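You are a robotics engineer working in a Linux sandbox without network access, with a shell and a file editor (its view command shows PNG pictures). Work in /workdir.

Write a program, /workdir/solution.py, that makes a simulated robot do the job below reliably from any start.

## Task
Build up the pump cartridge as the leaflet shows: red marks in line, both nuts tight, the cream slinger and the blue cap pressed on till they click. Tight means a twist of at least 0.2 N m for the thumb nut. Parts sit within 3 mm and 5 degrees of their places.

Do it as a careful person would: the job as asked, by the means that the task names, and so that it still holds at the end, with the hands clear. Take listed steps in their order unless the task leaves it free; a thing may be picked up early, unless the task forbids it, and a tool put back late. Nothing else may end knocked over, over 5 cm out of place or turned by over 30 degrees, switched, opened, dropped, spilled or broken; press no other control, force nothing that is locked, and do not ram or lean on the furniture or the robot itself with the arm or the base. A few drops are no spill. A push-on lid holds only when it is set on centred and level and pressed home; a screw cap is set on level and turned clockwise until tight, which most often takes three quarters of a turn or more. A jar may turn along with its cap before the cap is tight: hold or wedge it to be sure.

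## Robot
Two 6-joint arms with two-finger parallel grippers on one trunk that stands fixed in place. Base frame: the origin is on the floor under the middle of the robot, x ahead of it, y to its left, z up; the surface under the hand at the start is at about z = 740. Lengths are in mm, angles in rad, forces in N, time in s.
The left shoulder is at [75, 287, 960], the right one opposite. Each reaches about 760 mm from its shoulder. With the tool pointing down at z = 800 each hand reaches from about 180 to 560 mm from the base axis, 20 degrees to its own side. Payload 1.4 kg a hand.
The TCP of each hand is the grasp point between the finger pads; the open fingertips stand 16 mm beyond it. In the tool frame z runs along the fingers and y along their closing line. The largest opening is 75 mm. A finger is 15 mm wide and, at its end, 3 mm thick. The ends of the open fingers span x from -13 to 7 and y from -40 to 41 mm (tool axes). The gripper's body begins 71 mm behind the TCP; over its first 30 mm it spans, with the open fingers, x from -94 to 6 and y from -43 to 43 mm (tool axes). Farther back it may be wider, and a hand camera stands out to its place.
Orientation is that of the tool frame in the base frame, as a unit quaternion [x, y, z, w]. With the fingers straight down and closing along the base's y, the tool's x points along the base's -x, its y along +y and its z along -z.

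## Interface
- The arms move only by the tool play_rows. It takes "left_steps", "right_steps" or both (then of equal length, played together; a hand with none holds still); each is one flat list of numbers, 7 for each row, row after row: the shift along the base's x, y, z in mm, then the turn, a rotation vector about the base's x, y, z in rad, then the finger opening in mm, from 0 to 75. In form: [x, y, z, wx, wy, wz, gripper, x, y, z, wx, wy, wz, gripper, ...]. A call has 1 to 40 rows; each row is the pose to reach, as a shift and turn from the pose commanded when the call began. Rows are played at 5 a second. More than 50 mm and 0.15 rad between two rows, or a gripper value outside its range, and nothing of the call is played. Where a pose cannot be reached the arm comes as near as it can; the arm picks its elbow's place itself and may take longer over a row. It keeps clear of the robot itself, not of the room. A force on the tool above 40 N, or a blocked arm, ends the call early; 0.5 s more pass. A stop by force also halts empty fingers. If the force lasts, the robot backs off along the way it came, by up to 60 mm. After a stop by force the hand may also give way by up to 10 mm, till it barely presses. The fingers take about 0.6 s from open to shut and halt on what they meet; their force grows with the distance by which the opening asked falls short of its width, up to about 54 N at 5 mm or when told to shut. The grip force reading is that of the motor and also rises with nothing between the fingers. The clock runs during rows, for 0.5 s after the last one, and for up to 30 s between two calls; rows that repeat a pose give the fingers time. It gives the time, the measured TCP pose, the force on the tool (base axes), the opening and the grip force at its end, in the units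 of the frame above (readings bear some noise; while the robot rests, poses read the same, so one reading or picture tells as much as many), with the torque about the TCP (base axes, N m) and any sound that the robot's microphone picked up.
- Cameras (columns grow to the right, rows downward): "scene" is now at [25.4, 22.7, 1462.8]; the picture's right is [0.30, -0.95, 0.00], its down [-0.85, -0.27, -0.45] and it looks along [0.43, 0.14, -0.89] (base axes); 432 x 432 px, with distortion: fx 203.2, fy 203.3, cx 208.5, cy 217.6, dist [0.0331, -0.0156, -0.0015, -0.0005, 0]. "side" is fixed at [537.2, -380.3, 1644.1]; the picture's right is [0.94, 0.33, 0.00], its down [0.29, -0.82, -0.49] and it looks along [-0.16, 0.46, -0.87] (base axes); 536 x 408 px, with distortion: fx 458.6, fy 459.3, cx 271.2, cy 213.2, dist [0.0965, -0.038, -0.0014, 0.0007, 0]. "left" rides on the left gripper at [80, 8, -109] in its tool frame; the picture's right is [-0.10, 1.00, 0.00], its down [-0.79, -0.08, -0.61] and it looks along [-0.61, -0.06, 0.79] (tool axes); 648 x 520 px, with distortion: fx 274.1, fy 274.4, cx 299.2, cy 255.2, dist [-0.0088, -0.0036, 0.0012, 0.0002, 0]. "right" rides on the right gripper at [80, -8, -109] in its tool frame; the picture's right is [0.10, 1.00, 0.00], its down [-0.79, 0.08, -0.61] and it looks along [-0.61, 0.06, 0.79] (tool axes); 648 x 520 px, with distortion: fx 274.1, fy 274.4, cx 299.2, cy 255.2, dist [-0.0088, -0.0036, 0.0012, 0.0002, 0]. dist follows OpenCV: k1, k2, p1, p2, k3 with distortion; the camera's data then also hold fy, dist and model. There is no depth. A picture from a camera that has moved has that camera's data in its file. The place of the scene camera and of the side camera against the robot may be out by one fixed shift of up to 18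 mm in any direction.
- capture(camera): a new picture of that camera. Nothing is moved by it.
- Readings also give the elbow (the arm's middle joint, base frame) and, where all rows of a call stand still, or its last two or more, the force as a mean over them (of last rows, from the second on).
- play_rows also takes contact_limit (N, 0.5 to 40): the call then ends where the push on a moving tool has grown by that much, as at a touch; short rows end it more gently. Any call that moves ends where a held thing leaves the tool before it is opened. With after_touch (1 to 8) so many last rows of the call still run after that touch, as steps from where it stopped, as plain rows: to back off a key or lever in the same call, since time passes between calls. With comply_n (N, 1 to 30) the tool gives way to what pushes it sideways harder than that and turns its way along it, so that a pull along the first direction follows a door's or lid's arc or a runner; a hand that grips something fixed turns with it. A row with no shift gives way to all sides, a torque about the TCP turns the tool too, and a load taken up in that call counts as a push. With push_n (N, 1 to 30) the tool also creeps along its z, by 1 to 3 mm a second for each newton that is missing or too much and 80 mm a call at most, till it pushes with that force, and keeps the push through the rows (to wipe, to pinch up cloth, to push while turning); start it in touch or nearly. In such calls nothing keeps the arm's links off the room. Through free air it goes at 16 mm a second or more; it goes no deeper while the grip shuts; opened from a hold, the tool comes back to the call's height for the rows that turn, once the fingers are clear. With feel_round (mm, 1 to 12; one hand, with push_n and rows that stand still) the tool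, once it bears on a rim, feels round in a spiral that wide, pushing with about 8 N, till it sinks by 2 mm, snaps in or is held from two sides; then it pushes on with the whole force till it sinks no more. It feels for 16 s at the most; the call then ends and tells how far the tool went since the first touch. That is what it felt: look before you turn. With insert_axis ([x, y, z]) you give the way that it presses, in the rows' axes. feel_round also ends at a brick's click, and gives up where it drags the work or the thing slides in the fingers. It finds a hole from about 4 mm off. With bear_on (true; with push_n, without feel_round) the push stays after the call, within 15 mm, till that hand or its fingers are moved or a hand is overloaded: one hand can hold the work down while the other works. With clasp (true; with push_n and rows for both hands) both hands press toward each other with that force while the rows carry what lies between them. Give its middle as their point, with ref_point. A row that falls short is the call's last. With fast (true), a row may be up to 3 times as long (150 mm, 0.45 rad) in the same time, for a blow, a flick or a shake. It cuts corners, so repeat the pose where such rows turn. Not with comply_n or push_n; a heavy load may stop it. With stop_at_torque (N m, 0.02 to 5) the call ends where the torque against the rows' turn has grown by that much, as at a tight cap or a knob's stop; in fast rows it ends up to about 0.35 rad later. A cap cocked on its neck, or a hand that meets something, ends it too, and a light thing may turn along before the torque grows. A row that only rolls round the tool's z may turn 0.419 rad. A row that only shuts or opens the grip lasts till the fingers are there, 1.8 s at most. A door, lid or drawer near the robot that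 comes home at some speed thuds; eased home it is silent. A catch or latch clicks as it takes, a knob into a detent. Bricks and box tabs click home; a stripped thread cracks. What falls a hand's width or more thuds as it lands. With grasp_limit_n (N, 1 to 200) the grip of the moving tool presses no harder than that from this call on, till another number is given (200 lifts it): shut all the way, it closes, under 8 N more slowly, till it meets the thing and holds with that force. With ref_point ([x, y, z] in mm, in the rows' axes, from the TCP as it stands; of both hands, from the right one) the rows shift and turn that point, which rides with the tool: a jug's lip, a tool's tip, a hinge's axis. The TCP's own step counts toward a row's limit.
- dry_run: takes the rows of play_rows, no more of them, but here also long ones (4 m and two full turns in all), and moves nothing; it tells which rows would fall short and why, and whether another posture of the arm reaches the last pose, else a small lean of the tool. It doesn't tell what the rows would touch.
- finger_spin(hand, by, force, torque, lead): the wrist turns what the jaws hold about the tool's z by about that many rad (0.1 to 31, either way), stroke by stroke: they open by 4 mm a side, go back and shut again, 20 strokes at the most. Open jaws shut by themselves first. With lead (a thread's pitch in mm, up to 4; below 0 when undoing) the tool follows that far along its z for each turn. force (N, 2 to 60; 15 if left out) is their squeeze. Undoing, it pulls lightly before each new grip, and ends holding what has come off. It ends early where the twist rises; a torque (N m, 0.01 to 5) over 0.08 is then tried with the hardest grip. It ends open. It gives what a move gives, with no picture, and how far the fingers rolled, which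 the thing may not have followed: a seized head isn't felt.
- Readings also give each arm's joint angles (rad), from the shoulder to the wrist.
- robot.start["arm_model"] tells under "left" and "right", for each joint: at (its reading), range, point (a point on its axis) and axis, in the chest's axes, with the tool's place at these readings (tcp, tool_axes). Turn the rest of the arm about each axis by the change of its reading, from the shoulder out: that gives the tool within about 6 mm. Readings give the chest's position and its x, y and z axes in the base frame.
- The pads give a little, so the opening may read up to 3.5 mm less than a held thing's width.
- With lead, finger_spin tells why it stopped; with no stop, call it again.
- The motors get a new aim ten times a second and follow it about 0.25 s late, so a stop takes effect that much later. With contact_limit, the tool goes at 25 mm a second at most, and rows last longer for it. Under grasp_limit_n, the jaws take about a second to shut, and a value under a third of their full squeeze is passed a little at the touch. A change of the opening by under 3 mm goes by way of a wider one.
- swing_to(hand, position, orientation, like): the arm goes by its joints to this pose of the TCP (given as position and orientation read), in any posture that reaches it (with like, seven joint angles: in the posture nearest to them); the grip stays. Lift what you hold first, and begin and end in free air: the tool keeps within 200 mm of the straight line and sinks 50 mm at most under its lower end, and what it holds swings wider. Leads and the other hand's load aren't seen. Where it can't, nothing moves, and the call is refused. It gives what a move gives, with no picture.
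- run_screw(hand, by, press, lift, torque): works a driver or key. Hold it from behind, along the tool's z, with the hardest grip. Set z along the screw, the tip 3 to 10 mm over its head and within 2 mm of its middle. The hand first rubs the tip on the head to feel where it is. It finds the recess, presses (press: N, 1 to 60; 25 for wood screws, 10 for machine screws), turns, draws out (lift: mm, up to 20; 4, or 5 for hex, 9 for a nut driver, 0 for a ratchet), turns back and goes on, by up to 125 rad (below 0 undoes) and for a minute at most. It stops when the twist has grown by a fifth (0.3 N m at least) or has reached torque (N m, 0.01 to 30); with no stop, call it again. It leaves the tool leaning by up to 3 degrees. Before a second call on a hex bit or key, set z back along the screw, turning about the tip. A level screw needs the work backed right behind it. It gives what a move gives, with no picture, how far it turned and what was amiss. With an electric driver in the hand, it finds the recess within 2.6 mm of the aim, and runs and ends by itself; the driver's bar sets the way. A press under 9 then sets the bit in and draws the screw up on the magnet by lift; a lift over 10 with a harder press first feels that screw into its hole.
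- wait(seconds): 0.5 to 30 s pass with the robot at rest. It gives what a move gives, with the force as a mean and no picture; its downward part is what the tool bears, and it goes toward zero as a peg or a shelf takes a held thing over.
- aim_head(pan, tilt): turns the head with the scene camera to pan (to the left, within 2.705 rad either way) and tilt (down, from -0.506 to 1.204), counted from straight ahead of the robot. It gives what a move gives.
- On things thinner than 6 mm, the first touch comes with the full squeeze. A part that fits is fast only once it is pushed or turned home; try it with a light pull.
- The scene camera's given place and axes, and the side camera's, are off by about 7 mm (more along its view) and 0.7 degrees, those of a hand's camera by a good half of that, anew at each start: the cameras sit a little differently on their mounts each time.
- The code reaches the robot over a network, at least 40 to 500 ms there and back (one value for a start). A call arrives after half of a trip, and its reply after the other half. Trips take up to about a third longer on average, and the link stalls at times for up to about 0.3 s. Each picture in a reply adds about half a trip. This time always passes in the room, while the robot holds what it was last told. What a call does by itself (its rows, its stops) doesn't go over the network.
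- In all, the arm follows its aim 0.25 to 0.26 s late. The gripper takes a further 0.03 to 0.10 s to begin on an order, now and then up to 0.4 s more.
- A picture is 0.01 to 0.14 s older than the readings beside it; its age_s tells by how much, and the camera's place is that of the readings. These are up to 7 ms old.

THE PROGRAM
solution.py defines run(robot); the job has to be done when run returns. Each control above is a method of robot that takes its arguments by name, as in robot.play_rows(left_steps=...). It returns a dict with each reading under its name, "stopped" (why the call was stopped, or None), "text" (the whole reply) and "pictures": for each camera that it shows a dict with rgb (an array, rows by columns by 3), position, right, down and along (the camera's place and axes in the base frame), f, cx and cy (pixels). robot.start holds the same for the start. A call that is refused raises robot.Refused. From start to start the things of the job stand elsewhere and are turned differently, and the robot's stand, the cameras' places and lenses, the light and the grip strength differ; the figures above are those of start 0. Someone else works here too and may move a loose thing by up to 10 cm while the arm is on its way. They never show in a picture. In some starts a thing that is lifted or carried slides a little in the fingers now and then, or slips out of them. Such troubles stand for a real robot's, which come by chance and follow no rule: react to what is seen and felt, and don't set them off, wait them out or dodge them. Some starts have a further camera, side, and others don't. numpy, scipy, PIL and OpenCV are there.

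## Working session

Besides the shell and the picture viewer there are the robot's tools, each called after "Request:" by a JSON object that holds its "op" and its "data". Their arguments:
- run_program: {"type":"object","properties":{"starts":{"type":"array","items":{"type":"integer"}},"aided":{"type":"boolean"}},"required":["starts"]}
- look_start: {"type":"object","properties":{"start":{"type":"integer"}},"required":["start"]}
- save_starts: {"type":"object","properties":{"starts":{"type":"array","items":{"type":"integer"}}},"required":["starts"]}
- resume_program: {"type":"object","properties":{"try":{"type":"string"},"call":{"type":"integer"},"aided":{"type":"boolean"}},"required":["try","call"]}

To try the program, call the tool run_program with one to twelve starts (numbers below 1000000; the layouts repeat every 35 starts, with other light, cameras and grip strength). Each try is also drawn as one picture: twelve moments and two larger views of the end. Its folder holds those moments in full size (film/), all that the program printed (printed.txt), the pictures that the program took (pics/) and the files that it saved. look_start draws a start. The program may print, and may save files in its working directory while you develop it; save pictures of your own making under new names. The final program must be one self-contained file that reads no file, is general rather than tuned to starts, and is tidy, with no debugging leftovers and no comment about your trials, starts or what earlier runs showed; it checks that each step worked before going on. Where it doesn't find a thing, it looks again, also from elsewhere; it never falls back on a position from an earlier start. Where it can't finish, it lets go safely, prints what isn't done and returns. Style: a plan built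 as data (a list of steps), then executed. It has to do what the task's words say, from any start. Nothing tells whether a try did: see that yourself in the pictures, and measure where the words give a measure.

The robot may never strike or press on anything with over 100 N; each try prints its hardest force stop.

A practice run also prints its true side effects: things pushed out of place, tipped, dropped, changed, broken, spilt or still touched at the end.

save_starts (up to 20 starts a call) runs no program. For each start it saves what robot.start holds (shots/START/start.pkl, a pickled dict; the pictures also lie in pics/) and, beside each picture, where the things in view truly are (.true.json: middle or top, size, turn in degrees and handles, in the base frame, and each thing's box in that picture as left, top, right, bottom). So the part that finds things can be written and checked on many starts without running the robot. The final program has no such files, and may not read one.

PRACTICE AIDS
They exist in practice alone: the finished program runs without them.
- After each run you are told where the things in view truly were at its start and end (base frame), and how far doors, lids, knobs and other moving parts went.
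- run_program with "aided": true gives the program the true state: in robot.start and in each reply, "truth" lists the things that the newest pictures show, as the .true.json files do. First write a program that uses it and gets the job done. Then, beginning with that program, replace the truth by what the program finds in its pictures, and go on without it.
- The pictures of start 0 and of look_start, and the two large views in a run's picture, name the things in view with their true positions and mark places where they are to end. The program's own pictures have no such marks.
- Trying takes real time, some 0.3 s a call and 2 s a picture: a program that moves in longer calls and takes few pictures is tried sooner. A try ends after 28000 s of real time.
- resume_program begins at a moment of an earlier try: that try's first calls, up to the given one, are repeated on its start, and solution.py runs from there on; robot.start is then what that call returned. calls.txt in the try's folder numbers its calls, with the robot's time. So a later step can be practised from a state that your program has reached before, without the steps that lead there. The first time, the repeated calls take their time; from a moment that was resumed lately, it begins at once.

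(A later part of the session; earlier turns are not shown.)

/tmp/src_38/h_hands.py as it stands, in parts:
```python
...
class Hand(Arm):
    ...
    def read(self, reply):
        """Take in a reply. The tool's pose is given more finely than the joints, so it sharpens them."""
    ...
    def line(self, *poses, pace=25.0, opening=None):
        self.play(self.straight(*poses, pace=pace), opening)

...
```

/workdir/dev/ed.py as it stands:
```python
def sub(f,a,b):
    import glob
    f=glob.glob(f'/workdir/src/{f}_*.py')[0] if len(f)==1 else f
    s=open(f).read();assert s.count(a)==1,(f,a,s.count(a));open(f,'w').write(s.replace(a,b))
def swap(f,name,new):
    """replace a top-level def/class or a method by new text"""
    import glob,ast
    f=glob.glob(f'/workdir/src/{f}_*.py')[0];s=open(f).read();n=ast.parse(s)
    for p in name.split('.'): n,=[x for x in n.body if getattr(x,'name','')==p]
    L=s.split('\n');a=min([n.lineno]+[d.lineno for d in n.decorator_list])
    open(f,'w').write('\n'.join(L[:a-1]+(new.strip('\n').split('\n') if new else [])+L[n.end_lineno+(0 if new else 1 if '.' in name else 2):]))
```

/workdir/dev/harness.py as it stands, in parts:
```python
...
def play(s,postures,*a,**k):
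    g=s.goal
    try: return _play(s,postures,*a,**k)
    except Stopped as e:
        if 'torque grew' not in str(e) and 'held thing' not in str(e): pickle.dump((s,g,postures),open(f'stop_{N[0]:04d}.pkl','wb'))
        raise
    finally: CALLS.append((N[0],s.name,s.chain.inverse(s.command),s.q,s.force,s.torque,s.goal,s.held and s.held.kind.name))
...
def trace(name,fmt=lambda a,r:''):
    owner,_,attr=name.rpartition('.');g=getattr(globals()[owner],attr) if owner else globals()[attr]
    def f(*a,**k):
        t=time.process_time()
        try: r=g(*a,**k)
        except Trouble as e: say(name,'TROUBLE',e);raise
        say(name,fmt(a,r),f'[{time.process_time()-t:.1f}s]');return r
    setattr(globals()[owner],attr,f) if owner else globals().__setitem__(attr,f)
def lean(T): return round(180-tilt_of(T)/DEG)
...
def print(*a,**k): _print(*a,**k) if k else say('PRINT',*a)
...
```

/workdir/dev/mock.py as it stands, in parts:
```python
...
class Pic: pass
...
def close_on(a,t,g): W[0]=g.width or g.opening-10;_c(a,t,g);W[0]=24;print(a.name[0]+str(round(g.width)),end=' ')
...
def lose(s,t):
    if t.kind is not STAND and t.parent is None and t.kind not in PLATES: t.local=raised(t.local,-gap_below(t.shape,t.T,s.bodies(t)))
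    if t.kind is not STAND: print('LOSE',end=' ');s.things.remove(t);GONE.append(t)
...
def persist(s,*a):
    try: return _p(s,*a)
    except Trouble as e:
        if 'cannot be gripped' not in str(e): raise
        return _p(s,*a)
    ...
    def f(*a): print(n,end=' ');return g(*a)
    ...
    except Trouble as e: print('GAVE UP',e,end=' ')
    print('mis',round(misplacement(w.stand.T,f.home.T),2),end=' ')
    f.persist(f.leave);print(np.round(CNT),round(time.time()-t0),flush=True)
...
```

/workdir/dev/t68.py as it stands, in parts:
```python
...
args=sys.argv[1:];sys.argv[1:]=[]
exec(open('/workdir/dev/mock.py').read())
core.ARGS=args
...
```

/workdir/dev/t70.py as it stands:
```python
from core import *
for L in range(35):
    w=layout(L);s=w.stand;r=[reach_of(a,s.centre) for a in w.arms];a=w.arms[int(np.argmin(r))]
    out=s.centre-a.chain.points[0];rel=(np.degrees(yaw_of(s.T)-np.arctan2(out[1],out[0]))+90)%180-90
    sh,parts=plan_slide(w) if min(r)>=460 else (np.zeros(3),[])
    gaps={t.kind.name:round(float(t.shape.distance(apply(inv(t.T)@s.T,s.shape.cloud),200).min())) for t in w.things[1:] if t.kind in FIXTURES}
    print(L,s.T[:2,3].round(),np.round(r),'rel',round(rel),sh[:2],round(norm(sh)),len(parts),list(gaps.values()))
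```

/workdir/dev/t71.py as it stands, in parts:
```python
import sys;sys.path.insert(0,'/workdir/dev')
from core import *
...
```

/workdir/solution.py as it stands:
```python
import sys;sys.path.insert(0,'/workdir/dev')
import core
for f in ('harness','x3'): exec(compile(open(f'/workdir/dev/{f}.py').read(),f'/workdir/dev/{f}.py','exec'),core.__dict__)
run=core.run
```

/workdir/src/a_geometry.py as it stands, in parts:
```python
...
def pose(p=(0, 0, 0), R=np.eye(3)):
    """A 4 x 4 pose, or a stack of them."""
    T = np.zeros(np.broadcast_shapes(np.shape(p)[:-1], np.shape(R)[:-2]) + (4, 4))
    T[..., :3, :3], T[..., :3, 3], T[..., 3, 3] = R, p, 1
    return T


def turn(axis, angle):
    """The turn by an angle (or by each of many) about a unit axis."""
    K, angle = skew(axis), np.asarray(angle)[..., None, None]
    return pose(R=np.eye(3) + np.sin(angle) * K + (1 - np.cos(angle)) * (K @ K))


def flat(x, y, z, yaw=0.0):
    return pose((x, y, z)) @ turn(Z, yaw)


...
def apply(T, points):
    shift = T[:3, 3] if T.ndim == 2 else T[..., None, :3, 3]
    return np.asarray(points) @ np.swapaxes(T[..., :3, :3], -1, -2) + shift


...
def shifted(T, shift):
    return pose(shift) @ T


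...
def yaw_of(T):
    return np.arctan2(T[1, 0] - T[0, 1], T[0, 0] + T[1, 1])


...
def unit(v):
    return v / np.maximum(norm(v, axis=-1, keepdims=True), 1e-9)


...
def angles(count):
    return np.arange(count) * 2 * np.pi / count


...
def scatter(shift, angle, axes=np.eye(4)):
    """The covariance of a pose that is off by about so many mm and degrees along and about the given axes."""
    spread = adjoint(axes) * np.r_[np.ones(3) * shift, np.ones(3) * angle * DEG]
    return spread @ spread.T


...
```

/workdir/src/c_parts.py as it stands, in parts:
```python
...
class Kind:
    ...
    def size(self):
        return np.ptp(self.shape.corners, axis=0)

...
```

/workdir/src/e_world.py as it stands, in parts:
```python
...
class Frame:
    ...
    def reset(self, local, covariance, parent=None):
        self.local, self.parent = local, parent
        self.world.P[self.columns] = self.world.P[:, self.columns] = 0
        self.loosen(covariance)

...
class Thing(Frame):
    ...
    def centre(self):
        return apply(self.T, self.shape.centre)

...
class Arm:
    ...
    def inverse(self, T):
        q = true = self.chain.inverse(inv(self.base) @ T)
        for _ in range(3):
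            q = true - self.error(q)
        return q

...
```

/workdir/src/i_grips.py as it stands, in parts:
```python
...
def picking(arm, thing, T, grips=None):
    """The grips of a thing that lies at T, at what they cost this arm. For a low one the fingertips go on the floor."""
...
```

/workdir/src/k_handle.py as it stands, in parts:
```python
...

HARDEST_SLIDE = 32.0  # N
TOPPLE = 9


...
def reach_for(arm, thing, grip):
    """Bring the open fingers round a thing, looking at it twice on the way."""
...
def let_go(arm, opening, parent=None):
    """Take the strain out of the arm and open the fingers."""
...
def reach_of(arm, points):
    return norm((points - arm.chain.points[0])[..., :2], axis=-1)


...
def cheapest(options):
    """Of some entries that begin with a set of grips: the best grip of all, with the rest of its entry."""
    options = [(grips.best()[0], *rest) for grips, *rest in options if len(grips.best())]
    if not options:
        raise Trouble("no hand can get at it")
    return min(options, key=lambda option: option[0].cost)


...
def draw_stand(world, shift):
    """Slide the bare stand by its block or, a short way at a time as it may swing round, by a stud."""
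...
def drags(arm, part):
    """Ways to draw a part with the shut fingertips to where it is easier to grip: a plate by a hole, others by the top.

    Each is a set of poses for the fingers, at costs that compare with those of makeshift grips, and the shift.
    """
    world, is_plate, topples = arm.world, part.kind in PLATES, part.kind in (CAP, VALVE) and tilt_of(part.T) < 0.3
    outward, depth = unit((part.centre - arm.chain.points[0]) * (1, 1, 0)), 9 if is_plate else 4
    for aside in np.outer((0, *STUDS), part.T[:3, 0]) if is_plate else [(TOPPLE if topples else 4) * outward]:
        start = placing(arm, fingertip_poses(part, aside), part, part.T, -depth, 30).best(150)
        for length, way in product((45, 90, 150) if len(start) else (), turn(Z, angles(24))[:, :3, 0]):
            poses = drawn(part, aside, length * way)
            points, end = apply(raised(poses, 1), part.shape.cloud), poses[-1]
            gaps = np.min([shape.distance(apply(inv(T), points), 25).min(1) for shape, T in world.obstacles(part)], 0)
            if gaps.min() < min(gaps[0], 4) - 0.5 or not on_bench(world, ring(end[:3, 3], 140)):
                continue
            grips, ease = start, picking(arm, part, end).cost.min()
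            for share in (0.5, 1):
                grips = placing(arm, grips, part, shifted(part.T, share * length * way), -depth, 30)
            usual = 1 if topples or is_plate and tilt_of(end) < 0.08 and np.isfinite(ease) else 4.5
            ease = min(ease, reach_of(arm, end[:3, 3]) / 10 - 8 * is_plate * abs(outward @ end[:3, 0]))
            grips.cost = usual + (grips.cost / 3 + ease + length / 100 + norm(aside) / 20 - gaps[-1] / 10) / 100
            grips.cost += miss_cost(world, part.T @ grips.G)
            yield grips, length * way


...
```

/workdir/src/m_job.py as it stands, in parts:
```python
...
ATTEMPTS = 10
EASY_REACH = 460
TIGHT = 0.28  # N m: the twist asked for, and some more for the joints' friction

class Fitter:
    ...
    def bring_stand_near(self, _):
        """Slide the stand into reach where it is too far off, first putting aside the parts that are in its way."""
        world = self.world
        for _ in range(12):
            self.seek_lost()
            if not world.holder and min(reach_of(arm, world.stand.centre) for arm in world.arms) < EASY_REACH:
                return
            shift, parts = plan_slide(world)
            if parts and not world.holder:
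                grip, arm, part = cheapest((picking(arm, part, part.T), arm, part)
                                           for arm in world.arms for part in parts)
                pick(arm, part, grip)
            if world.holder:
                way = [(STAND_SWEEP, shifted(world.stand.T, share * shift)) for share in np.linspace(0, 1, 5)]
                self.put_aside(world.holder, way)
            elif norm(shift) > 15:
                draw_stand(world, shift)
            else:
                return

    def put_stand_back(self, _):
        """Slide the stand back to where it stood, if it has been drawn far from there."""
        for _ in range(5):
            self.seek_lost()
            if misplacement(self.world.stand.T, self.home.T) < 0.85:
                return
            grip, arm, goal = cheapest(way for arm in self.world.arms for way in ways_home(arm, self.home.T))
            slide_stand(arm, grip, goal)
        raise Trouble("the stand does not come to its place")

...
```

```bash
cd /workdir; cat dev/ed.py; grep -n "slide_stand\|draw_stand\|plan_slide\|put_stand_back" dev/harness.py dev/mock.py dev/x1.py dev/core.py | cut -c1-250; cat dev/x1.py; grep -n "class Frame" -A62 src/e_world.py
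```

```text
def sub(f,a,b):
    import glob
    f=glob.glob(f'/workdir/src/{f}_*.py')[0] if len(f)==1 else f
    s=open(f).read();assert s.count(a)==1,(f,a,s.count(a));open(f,'w').write(s.replace(a,b))
def swap(f,name,new):
    """replace a top-level def/class or a method by new text"""
    import glob,ast
    f=glob.glob(f'/workdir/src/{f}_*.py')[0];s=open(f).read();n=ast.parse(s)
    for p in name.split('.'): n,=[x for x in n.body if getattr(x,'name','')==p]
    L=s.split('\n');a=min([n.lineno]+[d.lineno for d in n.decorator_list])
    open(f,'w').write('\n'.join(L[:a-1]+(new.strip('\n').split('\n') if new else [])+L[n.end_lineno+(0 if new else 1 if '.' in name else 2):]))
dev/harness.py:71:trace('plan_slide',lambda a,r:f'{r[0]} {[t.kind.name for t in r[1]]}')
dev/harness.py:72:trace('slide_stand',lambda a,r:f'{a[0].name} w {a[1].width} at {apply(a[1].G,PAD).round()} lean {lean(a[2]@a[1].G)} goal {a[2][:2,3].round()} {yaw_of(a[2])/DEG:.0f} got {a[0].world.stand.centre.round()}')
dev/mock.py:54:for n in ('pass_on','set_down','slide_stand','improvised','drag'): tr(n)
dev/mock.py:62:_ss=slide_stand
dev/mock.py:63:def slide_stand(a,g,goal):
dev/mock.py:85:    try: f.persist(f.put_stand_back)
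ATTEMPTS=4;LIMIT[0]=4200
def main(robot):
    f=Fitter(robot);w=f.world
    f.persist(f.survey);say('found',len(w.things));checkpoint(f,'survey')
    try: f.persist(f.bring_stand_near)
    except Trouble as e: say('GAVE UP stand',e)
    checkpoint(f,'stand')
    for k,st in enumerate(PLAN):
        try:
            if st.on is STAND or any(t.fitted for t in w.all(st.on)): f.persist(f.carry_out,st)
        except TimeUp: raise
        except Exception as e:
            say('GAVE UP',st.kind.name,repr(e))
            if not isinstance(e,Trouble): traceback.print_exc(file=LOG)
            if st.kind in PLATES: break
            with suppress(Trouble): f.recover()
        checkpoint(f,f'{k+1} {st.kind.name}')
    f.persist(f.leave)
    for p in range(2):
        by_nearness(w,w.stand.centre)[0].look_at(ring(w.stand.centre+40*Z,100),(25,65)[p]);say('END',[(t['name'].split()[-1],) for t in TRUTH.get('now',[])].__len__(),truth(None))
run=guarded(main)
5:class Frame:
6-    """Something with a pose in a parent's frame, whose six unknowns the world model keeps track of."""
7-
8-    def __init__(self, world, T, covariance, parent=None):
9-        self.world, self.local, self.parent = world, T, parent
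10-        self.columns = world.enrol(self, covariance)
11-
12-    @property
13-    def T(self):
14-        return self.local if self.parent is None else self.parent.T @ self.local
15-
16-    def motion(self):
17-        """How the pose moves, in its own axes, with each unknown of the world model."""
18-        if self.parent is None:
19-            J = np.zeros((6, len(self.world.P)))
20-        else:
21-            J = adjoint(inv(self.local)) @ self.parent.motion()
22-        J[:, self.columns] += np.eye(6)
23-        return J
24-
25-    def correct(self, d):
26-        self.local = self.local @ twist(d)
27-
28-    def loosen(self, covariance):
29-        self.world.P[self.columns, self.columns] += covariance
30-
31-    def reset(self, local, covariance, parent=None):
32-        self.local, self.parent = local, parent
33-        self.world.P[self.columns] = self.world.P[:, self.columns] = 0
34-        self.loosen(covariance)
35-
36-    def reframe(self, change):
37-        """Lay the frame's axes differently, with no change in what is known."""
38-        A, P = adjoint(inv(change)), self.world.P
39-        P[self.columns] = A @ P[self.columns]
40-        P[:, self.columns] = P[:, self.columns] @ A.T
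41-        self.local = self.local @ change
42-
43-    def attach(self, parent):
44-        """From now on ride with another parent (None: the room)."""
45-        local, J, P = self.T, self.motion(), self.world.P
46-        if parent is not None:
47-            local = inv(parent.T) @ local
48-            J = J - adjoint(inv(local)) @ parent.motion()
49-        P[self.columns] = J @ P
50-        P[:, self.columns] = P @ J.T
51-        self.local, self.parent = local, parent
52-
53-
54-class Thing(Frame):
55-    def __init__(self, world, kind, T, covariance):
56-        super().__init__(world, T, covariance)
57-        self.kind, self.shape, self.fitted = kind, kind.shape, False
58-        self.proof = 0.0  # how much the pictures so far speak for its lying this way round
59-
60-    @property
61-    def centre(self):
62-        return apply(self.T, self.shape.centre)
63-
64-    @property
65-    def body(self):
66-        return self.shape, self.T
67-
```

```bash
cd /workdir; cp -r src /tmp/src_39; for s in 251 321 286; do echo == $s; awk '/TOPPLE/{p=1} p' runs/039_start$s/log.txt | grep -v "settle\|close_looks\|back_off\| see \|choose_grip\|identify" | sed -E 's/array//g; s/\.0?([],])/\1/g' | cut -c1-190 | head -24; done
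```

```text
== 251
  63 TOPPLE 5
  63 improvised red valve 3.9 open 43 lean 58 at [ 7. -3. 21] across [-0.7  0.5 -0.6] [3.1s]
  65 shaken 65 [ 723.28 -155.78  807.2 ] [-1.6 -0.6 -0.8] [([756, -132, 750], 163, 0)]
  68 shaken 68 [ 738.16 -146.29  787.72] [ 1.  -0.2 -0.1] [([756, -132, 750], 163, 0)]
  71 shaken 71 [ 750.01 -137.84  778.07] [ 3.2  2.  -0.9] [([756, -132, 750], 163, 0)]
  73 shaken 73 [ 752.94 -136.99  770.43] [1.8 1.8 0.9] [([760, -130, 750], 160, 27)]
  75 drag red valve cost 1.01 at [ 4.  0. 24] lean 46 shift [-43. -12.   0] [0.5s]
  75 find_nested red valve 0 [0.0s]
  87 seek red valve [(([ 749, -144,  747]), 89)] true [([750, -143, 747], 128, 90)] [3.3s]
  91 shaken 91 [ 721.21 -157.6   768.66] [ 3.2  0.1 -1.2] [([750, -143, 747], 128, 90)]
  94 shaken 94 [ 735.77 -152.14  761.09] [-0.6 -0.3 -0.1] [([750, -143, 747], 128, 90)]
  95 close_on 13.1 of 14.0 [0.0s]
 102 set_down [295. -31. 762] [0.2s]
 105 PRINT trying again: the red valve is not where it was
 106 find_nested red valve 0 [0.0s]
 125 seek red valve [(([308,  47, 747]), 90)] true [] [6.4s]
 131 close_on 13.3 of 14.0 [0.0s]
 135 GOT left 12.5 91 []
 135 end real 878s cpu 164s
== 321
  63 TOPPLE 9
  63 improvised red valve 3.8 open 40 lean 60 at [ 6. -2. 20] across [-0.7  0.5 -0.6] [2.6s]
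  65 shaken 65 [ 724.84 -157.8   804.08] [-3.9 -1.1  1.3] [([756, -132, 750], 163, 0)]
  68 shaken 68 [ 742.74 -146.66  787.63] [-0.4  0.  -0.2] [([756, -132, 750], 163, 0)]
  71 shaken 71 [ 753.87 -140.27  774.33] [-0.1 -0.2 -0.5] [([756, -132, 750], 163, 0)]
  73 shaken 73 [ 756.74 -138.43  767.92] [1.9 0.7 1.3] [([758, -130, 750], 162, 19)]
  75 drag red valve cost 1.01 at [ 7.  1. 24] lean 50 shift [-39. -22.   0] [0.4s]
  75 find_nested red valve 0 [0.0s]
  87 seek red valve [(([ 728, -151,  750]), 180)] true [([731, -147, 750], 86, 180)] [1.7s]
  93 shaken 93 [ 720.94 -157.49  764.28] [-2.2 -1.1 -0.1] [([731, -147, 750], 86, 180)]
  95 shaken 95 [ 720.99 -158.57  766.37] [-4.7  0.   1.3] [([731, -147, 750], 86, 180)]
  97 close_on TROUBLE the fingers, 12.0 mm apart, missed the red valve
  97 PRINT trying again: the fingers, 12.0 mm apart, missed the red valve
 100 find_nested red valve 0 [0.0s]
 112 seek red valve [(([ 732, -153,  750]), 180)] true [([732, -148, 750], 93, 180)] [1.9s]
 119 shaken 119 [ 720.27 -153.6   768.9 ] [-0.6 -0.5  0.4] [([732, -148, 750], 93, 180)]
 120 close_on 4.6 of 6.0 [0.0s]
 129 close_on 12.6 of 14.0 [0.0s]
 132 pass_on  [0.7s]
 134 GOT left 12.6 70 []
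 134 end real 823s cpu 142s
== 286
  57 TOPPLE 13
  57 improvised red valve 3.6 open 33 lean 59 at [ 3. -2. 18] across [-0.5  0.7 -0.5] [2.9s]
  59 shaken 59 [ 722.11 -131.39  806.48] [ 0.4 -0.1  0.5] [([756, -132, 750], 163, 0)]
  62 shaken 62 [ 741.73 -132.17  786.22] [ 1.5 -0.1 -0.9] [([756, -132, 750], 163, 0)]
  65 shaken 65 [ 755.94 -132.03  774.79] [ 1.2  0.4 -0.2] [([756, -132, 750], 163, 0)]
  67 shaken 67 [ 757.5  -133.46  766.71] [ 0.  -0.2  1.8] [([758, -133, 750], 161, 19)]
  69 drag red valve cost 1.01 at [11.  3. 24] lean 51 shift [-39. -22.   0] [0.4s]
  69 find_nested red valve 0 [0.0s]
  81 seek red valve [(([ 727, -154,  750]), 180)] true [([731, -150, 750], 95, 180)] [1.7s]
  88 close_on TROUBLE the fingers, 0.3 mm apart, missed the red valve
  88 PRINT trying again: the fingers, 0.3 mm apart, missed the red valve
  91 find_nested red valve 0 [0.0s]
 103 seek red valve [(([ 749, -146,  747]), 89)] true [([749, -145, 747], 125, 90)] [3.3s]
 107 shaken 107 [ 721.61 -160.01  769.05] [0.5 0.2 1.4] [([749, -145, 747], 125, 90)]
 110 shaken 110 [ 736.25 -155.15  760.06] [-1.2  0.1 -0.2] [([749, -145, 747], 125, 90)]
 112 shaken 112 [ 735.38 -154.91  759.98] [-0.1 -0.7  0.3] [([749, -145, 747], 125, 90)]
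 113 close_on 13.1 of 14.0 [0.0s]
 120 set_down [291.  -1. 762] [0.2s]
 127 close_on 12.5 of 14.0 [0.0s]
 130 GOT left 12.5 1 [([297, -9, 807], -154, 0)]
 130 end real 807s cpu 149s
```

```bash
cd /workdir; for f in c_parts e_world i_grips; do cp /tmp/src_38/$f.py src/; done
cd dev; cat > /tmp/e1.py <<'E'
import sys;sys.path.insert(0,'/workdir/dev')
from ed import *
sub('k','''HARDEST_SLIDE = 32.0  # N
TOPPLE = 9
''','''EASY_REACH = 460  # from the nearer shoulder to the stand
LONGEST_REACH = 528  # beyond this the vanes cannot be fitted
LEEWAY = 36  # how far the stand may be slid and still be well within its place
''')
swap('k','plan_slide','''
def plan_slide(world, home):
    """The shift that brings the stand into easier reach, and the parts that lie in its way.

    The stand stays at its home, give or take the leeway, unless the cartridge cannot be built up there.
    """
    stand, too_far = world.stand, min(reach_of(arm, home) for arm in world.arms) > LONGEST_REACH + LEEWAY
    lengths = np.arange(0, 270, 10) if too_far else np.linspace(0, LEEWAY, 4)
    goals = home + np.multiply.outer(lengths, turn(Z, angles(72))[:, :3, 0]).reshape(-1, 3)
    nearer, farther = np.sort([reach_of(arm, goals) for arm in world.arms], axis=0)
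    shifts, touched = goals - stand.T[:3, 3], {}
    cost = np.maximum(nearer - 425, 0) / 15 + np.maximum(farther - 480, 0) / 120 + norm(shifts, axis=1) / 250
    cost += np.maximum(330 - goals[:, 0], 0) / 15
    for thing in world.things[1:]:
        points, ways = apply(inv(stand.T) @ thing.T, thing.shape.cloud)[:, :2], (shifts @ stand.T[:3, :2])[:, None]
        gaps = np.array([(np.abs(points - share * ways) - STAND.size[:2] / 2).max(2).min(1)
                         for share in np.arange(9) / 8])
        touched[thing] = gaps.min(0) < np.minimum(gaps[0] - 0.5, 22)
        cost[touched[thing]] += 100 if thing.kind in FIXTURES else 1.5
    return shifts[cost.argmin()] * (1, 1, 0), [thing for thing in touched if touched[thing][cost.argmin()]]
''')
swap('k','slide_stand','''
def slide_stand(world, shift):
    """Slide the stand by its block or, a short way at a time as it may swing round, by a stud.

    The hand takes a part of its weight, and draws as hard as turns out to be needed.
    """
    stand = world.stand
    options = [(picking(arm, stand, stand.T), arm) for arm in world.arms]
    for grips, arm in options:
        grips.cost += picking(arm, stand, shifted(stand.T, shift)).cost
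    grip, arm = cheapest(options)
    reach_for(arm, stand, grip)
    close_on(arm, stand, grip)
    start, way, length = arm.T, unit(shift), norm(shift) if grip.width > 10 else min(norm(shift), 70)
    done, force = 0.0, 4.0
    try:
        for _ in range(int(length / 6) + 8):
            arm.push = np.r_[force * way + 5 * Z, 0, 0, 0]
            arm.play([arm.inverse(shifted(start, min(done + 12, length) * way))] * 2)
            before, done = done, (arm.T - start)[:3, 3] @ way
            force = np.clip(force + 2.5 - (done - before) / 4, 0, 15)
            if done > length - 4:
                break
    finally:
        let_go(arm, grip.opening)
        stand.reset(flat(*stand.T[:2, 3], TABLE, yaw_of(stand.T)), scatter((6, 6, 0.1), (0.02, 0.02, 4)))
        world.lose(stand)
    arm.line(arm.T @ pose(-STAND.standoff * Z), pace=12)
''')
for n in ('draw_stand','misplacement','ways_home'): swap('k',n,'')
sub('k','(TOPPLE if topples else 4)','(9 if topples else 4)')
sub('k','''    Each is a set of poses for the fingers, at costs that compare with those of makeshift grips, and the shift.
''','''    A cap or a valve that stands on its stem topples toward the hand. Each way is a set of poses for the fingers, at
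    costs that compare with those of makeshift grips, and the shift.
''')
sub('m','EASY_REACH = 460\n','')
swap('m','Fitter.put_stand_back','')
sub('m','plan_slide(world)','plan_slide(world, self.home.T[:3, 3])')
sub('m','''norm(shift) > 15:
                draw_stand(world, shift)''','''norm(shift) > 12:
                slide_stand(world, shift)''')
sub('m','Slide the stand into reach where it is too far off, first','Slide the stand nearer where it is hard to reach, first')
sub('/workdir/dev/harness.py',"trace('slide_stand',lambda a,r:f'{a[0].name} w {a[1].width} at {apply(a[1].G,PAD).round()} lean {lean(a[2]@a[1].G)} goal {a[2][:2,3].round()} {yaw_of(a[2])/DEG:.0f} got {a[0].world.stand.centre.round()}')","trace('slide_stand',lambda a,r:f'{a[1].round()} got {a[0].stand.centre.round()}')")
E
python /tmp/e1.py; sed -n 58,92p mock.py | cut -c1-200; sed -i 's/plan_slide(w)/plan_slide(w,s.T[:3,3])/; s/sh\[:2\],/sh[:2].round(),round(min(reach_of(a,s.centre+sh) for a in w.arms)),/; s/len(parts)/[p.kind.name for p in parts]/' t70.py; python t70.py | grep -v "\[0. 0.\]"
```

```text
    if p is None or norm(p.T[:3,3]-pts[0])>320: print('NOVIEW' if p is None else 'far',end=' ')
    return p
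Hand.look_at=look_at
ATTEMPTS=1;STUD=[]
_ss=slide_stand
def slide_stand(a,g,goal):
    if g.width<10 and not STUD: STUD.append(np.sign(np.cross(a.world.stand.T[:3,:3]@apply(g.G,PAD),(goal-a.world.stand.T)[:3,3])[2]))
    _ss(a,g,goal);print(f'lean {180-tilt_of(goal@g.G)/DEG:.0f} z{apply(g.G,PAD)[2]:.0f}',goal[:2,3].round(),round(yaw_of(goal)/DEG),end=' ')
for r in sys.argv[1:]:
    w=layout(int(r));f=Fitter.__new__(Fitter);f.world=w;f.placed={};w.lost=[];w.clicks=0;CNT[:]=0,0;t0=time.time()
    for a in w.arms: a.q=a.goal=rest_posture(a);a.opening=30;a.stay();a.width=0
    print('\\n##',r,int(r)%35,w.stand.centre.round(),end=' ')
    f.home=Frame(w,w.stand.T,scatter(0,0))
    try: f.persist(f.bring_stand_near)
    except Trouble as e: print('GAVE UP',e,end=' ')
    print(w.stand.centre.round(),end=' ')
    for k,st in enumerate(PLAN):
        if os.environ.get('SKIP'):
            t=([t for t in w.all(st.kind) if not t.fitted] or [w.add(st.kind,f.seat(st),scatter(1,1))])[0];t.reset(inv(w.stand.T)@f.seat(st),scatter(1,1),w.stand);t.fitted=True;continue
        if all(t.fitted for t in w.all(st.kind)): t=w.add(st.kind,f.seat(st),scatter(1,1));t.fitted=True;continue
        print(f'|{k+1}',end=' ')
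        try: f.persist(f.carry_out,st)
        except Trouble as e:
            import traceback;print('GAVE UP',e,[(x.name,x.lineno) for x in traceback.extract_tb(e.__traceback__)][2:],end=' ')
            if st not in f.placed: t=w.holder.held if w.holder else [t for t in w.all(st.kind) if not t.fitted][0];t.reset(f.seat(st),scatter(1,1));t.fitted=True
            for a in w.arms: a.held=None;a.q=a.goal=rest_posture(a)
    if os.environ.get('SKIP') and STUD: w.stand.local=w.stand.local@turn(Z,.6*STUD[0]);STUD.clear()
    try: f.persist(f.put_stand_back)
    except Trouble as e: print('GAVE UP',e,end=' ')
    print('mis',round(misplacement(w.stand.T,f.home.T),2),end=' ')
    f.persist(f.leave);print(np.round(CNT),round(time.time()-t0),flush=True)
''',core.__dict__)
1 [566. 100.] [544. 645.] rel -56 [-23.   6.] 520 24 [] [52, 68, 110]
3 [561. 158.] [521. 679.] rel -56 [-18.  31.] 496 36 [] [73, 74, 94]
4 [603. 111.] [575. 681.] rel 87 [-259.   23.] 329 260 ['blue cap', 'short vane'] [69, 27, 125]
5 [524. 233.] [469. 707.] rel 6 [-22.  10.] 446 24 [] [90, 181, 40]
7 [631.  74.] [614. 683.] rel -79 [-259.   23.] 372 260 ['thick stator ring'] [54, 46, 126]
9 [524.  35.] [534. 572.] rel 45 [-33.  15.] 498 36 [] [28, 19, 155]
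10 [526. 184.] [480. 672.] rel -69 [-15.  33.] 458 36 [] [108, 108, 87]
11 [558. 165.] [516. 681.] rel 6 [-29.  21.] 482 36 [] [71, 55, 141]
12 [498.  97.] [483. 591.] rel 10 [-34.  12.] 447 36 [] [88, 79, 113]
14 [616.  75.] [600. 671.] rel 21 [-250.    0.] 380 250 ['bearing bush'] [58, 72, 137]
15 [611. 284.] [551. 803.] rel 9 [-36.  -3.] 515 36 ['end cover'] [71, 125, 26]
16 [520. 303.] [460. 758.] rel 78 [ -4. -24.] 456 24 [] [78, 129, 41]
18 [594. 178.] [548. 717.] rel 59 [-35.   6.] 512 36 [] [76, 95, 54]
19 [566. 117.] [538. 656.] rel 72 [-23.  28.] 507 36 [] [44, 81, 61]
21 [517. 111.] [495. 615.] rel 21 [-35.   9.] 459 36 ['thumb nut'] [42, 111, 117]
27 [515. 203.] [465. 678.] rel -61 [-36.   3.] 430 36 [] [111, 69, 93]
29 [447.  36.] [468. 513.] rel 38 [-20.  14.] 444 24 [] [158, 32, 178]
31 [606. 229.] [551. 760.] rel 0 [-36.   0.] 515 36 [] [72, 165, 59]
34 [524.  68.] [519. 592.] rel -28 [-21.  29.] 487 36 [] [62, 28, 116]
```

```bash
cd /workdir; python - <<'E'
import sys;sys.path.insert(0,'/workdir/dev')
from ed import *
s=open('/workdir/dev/mock.py').read()
a=s.index('ATTEMPTS=1;STUD=[]');b=s.index('for r in sys.argv[1:]')
s=s[:a]+'ATTEMPTS=1\n'+s[b:]
a=s.index("    if os.environ.get('SKIP') and STUD");b=s.index("    f.persist(f.leave);print(np.round(CNT)")
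open('/workdir/dev/mock.py','w').write(s[:a]+s[b:])
E
cd dev; SKIP=1 python mock.py 1 7 15 21 2>&1 | tail -12; cd ..; cp dev/stub.py solution.py; cat solution.py
```

```text
## 1 1 [566. 100. 795.] slide_stand l6 [543. 106. 795.] [11. 28.] 3

## 7 7 [631.  74. 795.] l60 set_down slide_stand l6 slide_stand r60 [372.  97. 795.] [ 50. 114.] 30

## 15 15 [611. 284. 795.] l60 set_down slide_stand l60 [575. 281. 795.] [23. 66.] 5

## 21 21 [517. 111. 795.] l24 set_down slide_stand l60 [482. 120. 795.] [23. 68.] 6
import sys;sys.path.insert(0,'/workdir/dev')
import core
for f in ('harness','x1'): exec(compile(open(f'/workdir/dev/{f}.py').read(),f'/workdir/dev/{f}.py','exec'),core.__dict__)
run=core.run
```

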